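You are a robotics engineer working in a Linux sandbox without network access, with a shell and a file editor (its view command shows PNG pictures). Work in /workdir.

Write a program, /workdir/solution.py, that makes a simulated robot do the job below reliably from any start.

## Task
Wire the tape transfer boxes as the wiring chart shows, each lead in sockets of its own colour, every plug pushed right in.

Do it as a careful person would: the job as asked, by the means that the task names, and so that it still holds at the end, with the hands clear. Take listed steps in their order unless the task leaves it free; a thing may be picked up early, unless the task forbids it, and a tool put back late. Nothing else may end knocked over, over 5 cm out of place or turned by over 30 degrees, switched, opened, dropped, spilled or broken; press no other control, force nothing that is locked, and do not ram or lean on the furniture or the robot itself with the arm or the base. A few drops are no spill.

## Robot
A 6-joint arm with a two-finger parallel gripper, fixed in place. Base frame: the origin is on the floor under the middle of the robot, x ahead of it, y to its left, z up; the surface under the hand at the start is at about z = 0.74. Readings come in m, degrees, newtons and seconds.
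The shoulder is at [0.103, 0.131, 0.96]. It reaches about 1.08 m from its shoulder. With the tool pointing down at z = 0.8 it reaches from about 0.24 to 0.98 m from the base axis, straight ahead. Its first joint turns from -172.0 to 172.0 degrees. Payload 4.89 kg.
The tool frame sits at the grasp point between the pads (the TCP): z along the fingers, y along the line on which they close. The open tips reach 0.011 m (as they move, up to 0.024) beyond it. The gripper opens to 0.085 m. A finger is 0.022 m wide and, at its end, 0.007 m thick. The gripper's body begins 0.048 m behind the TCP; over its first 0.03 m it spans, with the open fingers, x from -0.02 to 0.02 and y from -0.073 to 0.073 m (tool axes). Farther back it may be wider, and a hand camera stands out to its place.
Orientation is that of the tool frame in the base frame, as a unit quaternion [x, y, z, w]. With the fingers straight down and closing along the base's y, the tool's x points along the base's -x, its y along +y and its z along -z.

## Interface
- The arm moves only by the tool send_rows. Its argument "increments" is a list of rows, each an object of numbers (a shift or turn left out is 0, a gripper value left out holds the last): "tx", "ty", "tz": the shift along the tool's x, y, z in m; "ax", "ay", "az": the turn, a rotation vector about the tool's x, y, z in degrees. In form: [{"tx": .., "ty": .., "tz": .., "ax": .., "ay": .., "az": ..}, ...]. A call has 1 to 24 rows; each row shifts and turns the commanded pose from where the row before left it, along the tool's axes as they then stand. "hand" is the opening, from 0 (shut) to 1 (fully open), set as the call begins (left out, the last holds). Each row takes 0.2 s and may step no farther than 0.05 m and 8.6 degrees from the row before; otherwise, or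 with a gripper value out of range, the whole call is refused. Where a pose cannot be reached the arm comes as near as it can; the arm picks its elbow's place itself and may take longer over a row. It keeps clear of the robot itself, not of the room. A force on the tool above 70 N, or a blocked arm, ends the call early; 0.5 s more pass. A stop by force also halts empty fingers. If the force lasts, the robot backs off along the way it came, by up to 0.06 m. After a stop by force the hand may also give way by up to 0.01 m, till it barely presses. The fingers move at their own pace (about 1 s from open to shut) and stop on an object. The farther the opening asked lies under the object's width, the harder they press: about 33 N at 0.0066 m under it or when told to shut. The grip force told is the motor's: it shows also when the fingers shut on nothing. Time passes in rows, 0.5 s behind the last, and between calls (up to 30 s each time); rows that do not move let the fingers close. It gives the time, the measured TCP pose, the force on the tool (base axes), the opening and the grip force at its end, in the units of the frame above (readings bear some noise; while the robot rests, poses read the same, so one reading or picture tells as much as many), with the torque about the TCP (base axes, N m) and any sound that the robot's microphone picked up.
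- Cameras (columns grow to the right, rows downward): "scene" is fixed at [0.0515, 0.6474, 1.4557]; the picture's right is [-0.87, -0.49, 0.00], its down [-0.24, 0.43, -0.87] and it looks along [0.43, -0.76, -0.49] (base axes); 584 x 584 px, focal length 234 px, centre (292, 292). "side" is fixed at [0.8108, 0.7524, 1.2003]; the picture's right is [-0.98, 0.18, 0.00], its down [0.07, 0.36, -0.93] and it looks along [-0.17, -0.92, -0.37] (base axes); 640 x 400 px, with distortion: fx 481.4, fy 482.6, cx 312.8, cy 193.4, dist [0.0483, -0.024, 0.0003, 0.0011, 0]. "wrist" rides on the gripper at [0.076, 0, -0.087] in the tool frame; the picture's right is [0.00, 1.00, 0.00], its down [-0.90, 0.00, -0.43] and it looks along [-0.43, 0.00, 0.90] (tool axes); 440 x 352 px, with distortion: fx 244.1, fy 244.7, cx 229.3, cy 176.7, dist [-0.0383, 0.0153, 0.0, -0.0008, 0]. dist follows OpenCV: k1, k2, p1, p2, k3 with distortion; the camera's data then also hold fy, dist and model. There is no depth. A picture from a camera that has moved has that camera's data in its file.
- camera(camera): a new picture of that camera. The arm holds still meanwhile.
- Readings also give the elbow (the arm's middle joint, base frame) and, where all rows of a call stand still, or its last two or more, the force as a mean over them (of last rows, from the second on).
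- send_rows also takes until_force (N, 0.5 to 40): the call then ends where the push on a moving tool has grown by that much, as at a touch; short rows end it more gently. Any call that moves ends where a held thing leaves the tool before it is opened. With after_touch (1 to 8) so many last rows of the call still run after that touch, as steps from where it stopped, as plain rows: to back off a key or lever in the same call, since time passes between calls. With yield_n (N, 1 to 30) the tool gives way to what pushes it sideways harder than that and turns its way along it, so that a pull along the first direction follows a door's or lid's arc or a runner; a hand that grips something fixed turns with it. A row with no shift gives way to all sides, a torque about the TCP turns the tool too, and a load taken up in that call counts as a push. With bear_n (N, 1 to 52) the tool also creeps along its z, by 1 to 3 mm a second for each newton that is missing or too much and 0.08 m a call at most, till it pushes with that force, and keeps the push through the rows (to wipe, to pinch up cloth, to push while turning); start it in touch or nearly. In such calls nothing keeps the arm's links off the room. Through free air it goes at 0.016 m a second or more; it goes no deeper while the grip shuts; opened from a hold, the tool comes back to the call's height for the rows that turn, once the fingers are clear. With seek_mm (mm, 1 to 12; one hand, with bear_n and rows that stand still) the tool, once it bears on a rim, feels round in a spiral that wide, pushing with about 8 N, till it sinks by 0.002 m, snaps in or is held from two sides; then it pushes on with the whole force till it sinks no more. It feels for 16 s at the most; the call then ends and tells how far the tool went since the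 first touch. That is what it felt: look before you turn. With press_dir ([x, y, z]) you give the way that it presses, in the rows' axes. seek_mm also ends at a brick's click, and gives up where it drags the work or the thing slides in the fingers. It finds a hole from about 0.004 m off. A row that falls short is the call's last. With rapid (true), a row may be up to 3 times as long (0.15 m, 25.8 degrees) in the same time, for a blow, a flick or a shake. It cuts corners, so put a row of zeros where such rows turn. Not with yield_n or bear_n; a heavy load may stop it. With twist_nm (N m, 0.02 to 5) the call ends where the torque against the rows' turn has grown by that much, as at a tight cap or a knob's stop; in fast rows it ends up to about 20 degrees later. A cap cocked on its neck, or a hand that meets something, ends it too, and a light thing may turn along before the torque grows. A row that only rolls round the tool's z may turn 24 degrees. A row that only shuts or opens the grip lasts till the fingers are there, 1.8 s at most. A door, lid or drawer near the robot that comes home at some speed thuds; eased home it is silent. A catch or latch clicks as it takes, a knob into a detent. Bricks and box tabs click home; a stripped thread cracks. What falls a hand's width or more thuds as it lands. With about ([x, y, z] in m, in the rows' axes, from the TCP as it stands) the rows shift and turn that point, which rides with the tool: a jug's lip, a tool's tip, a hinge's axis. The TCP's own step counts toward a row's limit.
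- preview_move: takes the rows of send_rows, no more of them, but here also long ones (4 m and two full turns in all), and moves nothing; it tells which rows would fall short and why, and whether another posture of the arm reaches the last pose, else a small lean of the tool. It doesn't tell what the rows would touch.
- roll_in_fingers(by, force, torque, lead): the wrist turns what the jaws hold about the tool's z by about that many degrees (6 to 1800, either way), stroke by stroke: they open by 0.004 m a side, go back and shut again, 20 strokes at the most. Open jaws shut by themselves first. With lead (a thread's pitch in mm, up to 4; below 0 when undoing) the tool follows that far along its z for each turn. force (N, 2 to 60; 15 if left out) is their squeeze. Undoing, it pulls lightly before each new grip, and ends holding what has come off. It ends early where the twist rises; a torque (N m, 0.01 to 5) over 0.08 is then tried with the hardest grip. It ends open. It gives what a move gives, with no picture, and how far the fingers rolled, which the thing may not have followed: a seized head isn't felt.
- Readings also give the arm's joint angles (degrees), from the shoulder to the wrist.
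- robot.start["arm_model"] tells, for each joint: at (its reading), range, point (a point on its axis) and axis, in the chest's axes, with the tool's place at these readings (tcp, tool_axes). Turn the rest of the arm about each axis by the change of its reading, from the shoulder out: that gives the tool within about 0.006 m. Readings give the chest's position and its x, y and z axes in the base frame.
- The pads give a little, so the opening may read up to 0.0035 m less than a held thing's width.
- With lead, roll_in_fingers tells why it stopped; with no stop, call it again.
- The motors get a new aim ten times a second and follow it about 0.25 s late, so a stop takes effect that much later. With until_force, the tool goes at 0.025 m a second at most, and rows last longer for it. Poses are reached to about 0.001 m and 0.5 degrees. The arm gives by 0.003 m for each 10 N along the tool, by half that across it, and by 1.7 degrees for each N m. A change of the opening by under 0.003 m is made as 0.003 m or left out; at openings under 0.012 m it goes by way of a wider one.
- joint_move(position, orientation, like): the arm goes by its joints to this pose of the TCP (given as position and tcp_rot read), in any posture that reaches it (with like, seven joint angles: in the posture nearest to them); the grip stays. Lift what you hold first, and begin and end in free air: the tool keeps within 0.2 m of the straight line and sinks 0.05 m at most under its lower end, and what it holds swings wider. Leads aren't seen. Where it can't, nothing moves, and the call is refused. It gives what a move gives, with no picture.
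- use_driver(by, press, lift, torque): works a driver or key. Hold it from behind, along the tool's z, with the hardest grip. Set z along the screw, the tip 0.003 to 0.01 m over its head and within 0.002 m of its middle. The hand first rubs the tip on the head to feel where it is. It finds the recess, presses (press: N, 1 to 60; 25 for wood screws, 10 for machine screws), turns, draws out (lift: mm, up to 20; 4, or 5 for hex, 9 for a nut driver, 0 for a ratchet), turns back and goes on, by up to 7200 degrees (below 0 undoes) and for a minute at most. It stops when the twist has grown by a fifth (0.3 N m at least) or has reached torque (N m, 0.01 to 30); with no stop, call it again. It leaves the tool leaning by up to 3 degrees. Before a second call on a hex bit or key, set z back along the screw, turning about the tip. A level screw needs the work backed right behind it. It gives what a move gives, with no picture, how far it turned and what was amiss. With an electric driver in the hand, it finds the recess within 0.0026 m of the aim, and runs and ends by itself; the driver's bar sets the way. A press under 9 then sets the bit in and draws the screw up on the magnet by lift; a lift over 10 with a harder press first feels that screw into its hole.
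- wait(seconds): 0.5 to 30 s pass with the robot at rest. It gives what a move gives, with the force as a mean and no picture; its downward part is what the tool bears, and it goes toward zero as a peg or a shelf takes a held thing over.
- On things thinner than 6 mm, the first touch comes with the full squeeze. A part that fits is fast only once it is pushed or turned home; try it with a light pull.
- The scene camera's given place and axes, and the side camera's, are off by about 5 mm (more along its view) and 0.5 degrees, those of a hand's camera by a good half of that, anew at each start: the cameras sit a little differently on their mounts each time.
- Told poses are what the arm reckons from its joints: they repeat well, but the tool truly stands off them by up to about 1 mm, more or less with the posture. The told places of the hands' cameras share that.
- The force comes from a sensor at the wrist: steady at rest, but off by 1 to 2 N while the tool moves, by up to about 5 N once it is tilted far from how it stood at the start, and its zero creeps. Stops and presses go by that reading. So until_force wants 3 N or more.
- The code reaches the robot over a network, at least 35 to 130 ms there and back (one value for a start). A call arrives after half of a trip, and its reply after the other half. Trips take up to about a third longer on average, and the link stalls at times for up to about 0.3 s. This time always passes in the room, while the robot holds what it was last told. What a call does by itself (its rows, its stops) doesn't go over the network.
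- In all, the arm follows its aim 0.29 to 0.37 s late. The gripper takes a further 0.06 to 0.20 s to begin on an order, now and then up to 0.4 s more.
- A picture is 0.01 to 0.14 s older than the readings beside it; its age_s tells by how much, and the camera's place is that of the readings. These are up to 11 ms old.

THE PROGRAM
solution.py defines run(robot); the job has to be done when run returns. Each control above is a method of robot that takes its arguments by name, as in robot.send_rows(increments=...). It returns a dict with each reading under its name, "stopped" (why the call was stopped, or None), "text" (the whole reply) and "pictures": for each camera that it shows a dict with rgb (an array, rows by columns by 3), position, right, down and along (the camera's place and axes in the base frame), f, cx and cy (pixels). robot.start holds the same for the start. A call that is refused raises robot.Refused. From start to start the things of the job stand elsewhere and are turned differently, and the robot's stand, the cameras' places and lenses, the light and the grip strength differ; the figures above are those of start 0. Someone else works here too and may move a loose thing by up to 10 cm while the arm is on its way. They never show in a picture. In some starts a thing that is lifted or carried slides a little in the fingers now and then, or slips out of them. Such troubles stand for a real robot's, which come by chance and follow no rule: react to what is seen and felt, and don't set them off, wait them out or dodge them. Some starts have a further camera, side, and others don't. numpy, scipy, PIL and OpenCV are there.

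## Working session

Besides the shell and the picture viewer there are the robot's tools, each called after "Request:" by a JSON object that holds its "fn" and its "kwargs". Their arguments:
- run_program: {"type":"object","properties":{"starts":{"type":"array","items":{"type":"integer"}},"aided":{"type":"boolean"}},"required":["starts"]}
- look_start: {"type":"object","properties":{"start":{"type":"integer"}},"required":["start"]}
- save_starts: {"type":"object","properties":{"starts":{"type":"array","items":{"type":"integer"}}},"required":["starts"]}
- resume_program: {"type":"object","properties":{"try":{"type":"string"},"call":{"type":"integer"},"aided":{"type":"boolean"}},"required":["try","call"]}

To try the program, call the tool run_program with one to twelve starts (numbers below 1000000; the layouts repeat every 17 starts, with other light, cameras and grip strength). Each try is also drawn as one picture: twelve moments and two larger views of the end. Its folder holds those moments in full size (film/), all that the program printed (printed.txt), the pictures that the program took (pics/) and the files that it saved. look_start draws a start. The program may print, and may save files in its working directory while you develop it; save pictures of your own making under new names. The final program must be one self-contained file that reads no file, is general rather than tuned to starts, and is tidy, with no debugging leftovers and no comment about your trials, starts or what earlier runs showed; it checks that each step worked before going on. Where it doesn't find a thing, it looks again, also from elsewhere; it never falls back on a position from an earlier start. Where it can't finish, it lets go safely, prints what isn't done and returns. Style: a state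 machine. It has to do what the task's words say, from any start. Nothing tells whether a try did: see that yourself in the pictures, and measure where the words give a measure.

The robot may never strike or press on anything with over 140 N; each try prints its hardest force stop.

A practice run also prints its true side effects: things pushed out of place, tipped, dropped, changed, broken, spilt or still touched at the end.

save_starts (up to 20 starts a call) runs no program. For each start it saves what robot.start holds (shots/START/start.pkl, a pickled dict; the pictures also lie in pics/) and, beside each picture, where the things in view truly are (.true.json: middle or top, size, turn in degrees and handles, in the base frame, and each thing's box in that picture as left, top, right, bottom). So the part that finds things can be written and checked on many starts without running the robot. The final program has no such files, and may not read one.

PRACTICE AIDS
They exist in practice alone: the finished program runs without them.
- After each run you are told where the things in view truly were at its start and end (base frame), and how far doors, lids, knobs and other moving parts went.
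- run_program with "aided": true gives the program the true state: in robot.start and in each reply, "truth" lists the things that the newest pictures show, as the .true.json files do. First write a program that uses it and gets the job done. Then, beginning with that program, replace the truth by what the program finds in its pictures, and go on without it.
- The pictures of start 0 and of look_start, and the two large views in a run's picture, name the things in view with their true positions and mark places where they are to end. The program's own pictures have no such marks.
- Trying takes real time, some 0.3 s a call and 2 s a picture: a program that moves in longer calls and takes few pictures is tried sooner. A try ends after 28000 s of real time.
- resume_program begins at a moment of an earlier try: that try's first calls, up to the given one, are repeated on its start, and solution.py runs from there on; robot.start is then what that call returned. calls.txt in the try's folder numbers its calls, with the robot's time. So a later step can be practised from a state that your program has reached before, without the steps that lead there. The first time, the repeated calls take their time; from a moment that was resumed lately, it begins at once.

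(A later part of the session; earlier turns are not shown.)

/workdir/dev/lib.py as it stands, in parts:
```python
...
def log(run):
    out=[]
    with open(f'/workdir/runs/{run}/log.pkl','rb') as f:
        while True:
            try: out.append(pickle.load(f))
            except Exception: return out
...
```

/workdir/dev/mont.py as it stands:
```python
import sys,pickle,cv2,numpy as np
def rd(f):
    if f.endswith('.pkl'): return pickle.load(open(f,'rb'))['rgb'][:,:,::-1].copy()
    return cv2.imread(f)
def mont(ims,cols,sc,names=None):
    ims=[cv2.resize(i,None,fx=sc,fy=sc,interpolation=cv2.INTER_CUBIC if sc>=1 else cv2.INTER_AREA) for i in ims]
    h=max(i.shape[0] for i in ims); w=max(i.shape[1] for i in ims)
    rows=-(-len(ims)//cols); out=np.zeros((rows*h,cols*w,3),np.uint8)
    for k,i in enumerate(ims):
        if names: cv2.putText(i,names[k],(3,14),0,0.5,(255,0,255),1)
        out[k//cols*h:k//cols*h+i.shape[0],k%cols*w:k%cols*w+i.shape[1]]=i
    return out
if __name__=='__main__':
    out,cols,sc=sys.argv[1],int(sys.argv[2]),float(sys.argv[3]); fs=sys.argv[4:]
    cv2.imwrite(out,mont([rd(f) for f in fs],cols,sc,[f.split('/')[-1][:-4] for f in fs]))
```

```bash
cd /workdir && cat dev/t_cal.py dev/t2.py; cat runs/010_start3/printed.txt | head -20; cat runs/009_start3/printed.txt | head; nproc; free -g | head -2
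```

```text
from lib import *
import time
class A: 
    def set_frame(s,a,o): s.axes,s.origin=a,o
np.set_printoptions(linewidth=200,suppress=True)
for run in sys.argv[1:]:
    V,axes,origin=views(run); a=A(); a.axes,a.origin,a.mount=axes,origin,np.zeros(6)
    vs=[v for k,v in V.items() if k[0]=='s']
    s=np.c_[np.zeros(16),S.SOCKET_Y,np.full(16,0.04)]
    for it in range(2):
        t=time.time(); s,n=S.survey_sockets(a,vs,s)
    res=[]
    for v in vs:
        for k in range(16):
            if np.linalg.norm(s[k]-v.centre)<0.33:
                p=S.see_socket(v,s[k],0.004)
                if p is not None: res.append(v.project(s[k])-p)
    print(run,'%.1fs'%(time.time()-t),np.round(a.origin,4),round(S.yaw_of(a.axes[:,0]),2),np.round(np.degrees(a.mount[:3]),2),np.round(a.mount[3:]*1000,1),'rms',np.round(np.sqrt(np.mean(np.square(res))),2),n)
    print('   x',np.round(s[:,0]*1000,1)); print('   dy',np.round((s[:,1]-S.SOCKET_Y)*1000,1))
from lib import *
def mosaic(vs,z=0.004,cell=0.001):
    x,y=np.meshgrid(np.arange(0.03,-0.36,-cell),np.arange(0.60,-0.45,-cell),indexing='ij')
    P=np.stack([x,y,np.full_like(x,z)],-1); acc=0;w=0
    for v in vs:
        yc=v.on_plane(v.lens[:2,2],2,0)[1]
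        ww=(v.clear(v.project(P))+1e-12)*np.exp(-np.abs(y-yc)/0.012)
        acc=acc+v.resample(P)*ww[...,None]; w=w+ww
    return np.ascontiguousarray((acc/w[...,None]).astype(np.uint8))
def px(p): return np.rint(np.stack([(0.60-p[...,1])*1000,(0.03-p[...,0])*1000],-1)).astype(np.int32)
def draw(vs,leads):
    im=mosaic(vs)
    for k,l in enumerate(leads):
        cv2.polylines(im,[px(l.cord)],False,[(255,0,255),(0,120,0),(0,160,255)][k%3],1)
        for q in l.plugs: cv2.arrowedLine(im,*map(tuple,px(q.at(np.array([-0.013,0.028]))).tolist()),(0,0,255),1)
    return im
if __name__=='__main__':
  ims=[]
  for s in map(int,sys.argv[1:]):
    V,ax,o=views(f'009_start{s}'); vs=[V[f't{k}'] for k in range(5)]
    t=time.time(); T=[S.Tints(v) for v in vs]; L=S.find_leads(T,[],[])
    print(s,round(time.time()-t,1),[(l.colour[0],round(l.cost),round(l.plugs[0].score,2),round(l.plugs[1].score,2)) for l in L])
    ims.append(draw(vs,L)); vol=S.Volume(T); print([np.array([p.score for p in S.loose_plugs(T,vol,c,[],n)])[-4:] for c,n in zip(S.COLOURS,(6,6,4))])
  show(ims,2,0.9)
2
               total        used        free      shared  buff/cache   available
Mem:               3           0           3           0           0           3
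```

```bash
cd /workdir/dev; python - <<'E'
from lib import *
import re,collections
L=log('011_start0')
print(L[38][2].keys()); print(L[38][2]['text'])
print(collections.Counter(h for l in L for h in re.findall('heard.*',l[2].get('text',''))))
print(collections.Counter((l[2].get('stopped') or '')[14:90] for l in L))
print([ (l[0],list(l[2].keys())) for l in L[1:3]])
E
tail -3 ../runs/011_start0/log.txt; python t2.py 3 7 8 11 15 16
```

```text
dict_keys(['stopped', 'text', 'time', 'position', 'tcp_rot', 'contact_force', 'wrist_torque', 'opening', 'finger_force', 'joint angles', 'elbow', "joints allow a turn about the tool's z of", 'chest position', 'chest axes', 'heard'])
time: 55.4
position: [0.9828, 0.0692, 0.8004]
tcp_rot: [0.378, 0.918, -0.052, 0.11]
contact_force: [-16.0, 9.9, 0.1]
wrist_torque: [0.2, 0.13, -0.04]
opening: 0.0124
finger_force: 32.6
joint angles: [-1.4, 70.1, 0.0, 32.7, 112.5, 100.0, 42.5]
elbow: [0.4601, -0.0031, 1.1049]
joints allow a turn about the tool's z of: [130.0, -210.0]
chest position: [-0.0004, -0.0001, 0.9601]
chest axes: [[1.0, 0.0, 0.0004], [0.0, 1.0, -0.0002], [-0.0004, 0.0002, 1.0]]
heard: snap
Counter({'heard: snap': 11})
Counter({'': 527, ' 6: the force on the tool changed by as much as was asked; the commanded pos': 16, ' 5: the force on the tool changed by as much as was asked; the commanded pos': 2, ' 7: the force on the tool changed by as much as was asked; the commanded pos': 2, ' 8: the force on the tool changed by as much as was asked; the commanded pos': 1, ' 4: the force on the tool changed by as much as was asked; the commanded pos': 1, ' 3: the force on the tool changed by as much as was asked; the commanded pos': 1, ' 10: it sank and bears again, or is held from two sides; the commanded pose ': 1})
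[('send_rows', ['stopped', 'text', 'time', 'position', 'tcp_rot', 'contact_force', 'wrist_torque', 'opening', 'finger_force', 'joint angles', 'elbow', "joints allow a turn about the tool's z of", 'chest position', 'chest axes']), ('camera', ['stopped', 'text', 'taken'])]
finish 780.3 549
done (0 1 2 3 4 5 6 8 9 10 11 12 14)
real 961.5
3 4.9 [('y', 11, 0.99, 0.98), ('y', 12, 0.98, 0.98), ('y', 9, 0.98, 0.98), ('w', 5, 0.93, 0.84), ('w', 9, 0.92, 0.9), ('w', 7, 0.82, 0.8), ('r', 8, 0.98, 0.98), ('r', 6, 0.98, 0.97)]
[array([0.978, 0.978, 0.469, 0.438]), array([0.815, 0.802, 0.576, 0.574]), array([0.979, 0.975, 0.409, 0.378])]
7 4.7 [('y', 10, 0.98, 0.98), ('y', 10, 0.98, 0.98), ('y', 10, 0.97, 0.96), ('w', 9, 0.93, 0.91), ('w', 7, 0.89, 0.88), ('w', 10, 0.87, 0.83), ('r', 5, 0.98, 0.96), ('r', 5, 0.97, 0.97)]
[array([0.968, 0.959, 0.459, 0.454]), array([0.868, 0.835, 0.63 , 0.622]), array([0.966, 0.961, 0.889, 0.736])]
8 4.6 [('y', 12, 0.98, 0.96), ('y', 5, 0.98, 0.98), ('y', 10, 0.98, 0.97), ('w', 13, 0.92, 0.92), ('w', 6, 0.92, 0.92), ('w', 11, 0.91, 0.88), ('r', 14, 0.97, 0.97), ('r', 5, 0.97, 0.96)]
[array([0.966, 0.96 , 0.457, 0.383]), array([0.906, 0.88 , 0.569, 0.484]), array([0.965, 0.962, 0.835, 0.515])]
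11 4.5 [('y', 4, 0.98, 0.97), ('y', 19, 0.98, 0.98), ('y', 4, 0.97, 0.97), ('w', 16, 0.93, 0.88), ('w', 9, 0.88, 0.86), ('w', 6, 0.87, 0.84), ('r', 5, 0.98, 0.98), ('r', 10, 0.97, 0.97)]
[array([0.972, 0.969, 0.912, 0.396]), array([0.861, 0.844, 0.706, 0.562]), array([0.973, 0.969, 0.504, 0.359])]
15 4.6 [('y', 10, 0.97, 0.97), ('y', 6, 0.96, 0.96), ('y', 10, 0.95, 0.93), ('w', 20, 0.94, 0.93), ('w', 11, 0.93, 0.84), ('w', 21, 0.9, 0.85), ('r', 12, 0.97, 0.97), ('r', 11, 0.96, 0.96)]
[array([0.954, 0.932, 0.659, 0.333]), array([0.848, 0.84 , 0.633, 0.609]), array([0.96 , 0.958, 0.648, 0.404])]
16 4.4 [('y', 17, 0.98, 0.98), ('y', 15, 0.97, 0.97), ('y', 5, 0.97, 0.95), ('w', 20, 0.94, 0.83), ('w', 5, 0.92, 0.9), ('w', 6, 0.92, 0.87), ('r', 6, 0.98, 0.97), ('r', 8, 0.97, 0.97)]
[array([0.966, 0.954, 0.809, 0.494]), array([0.87 , 0.867, 0.833, 0.681]), array([0.97 , 0.97 , 0.967, 0.303])]
```

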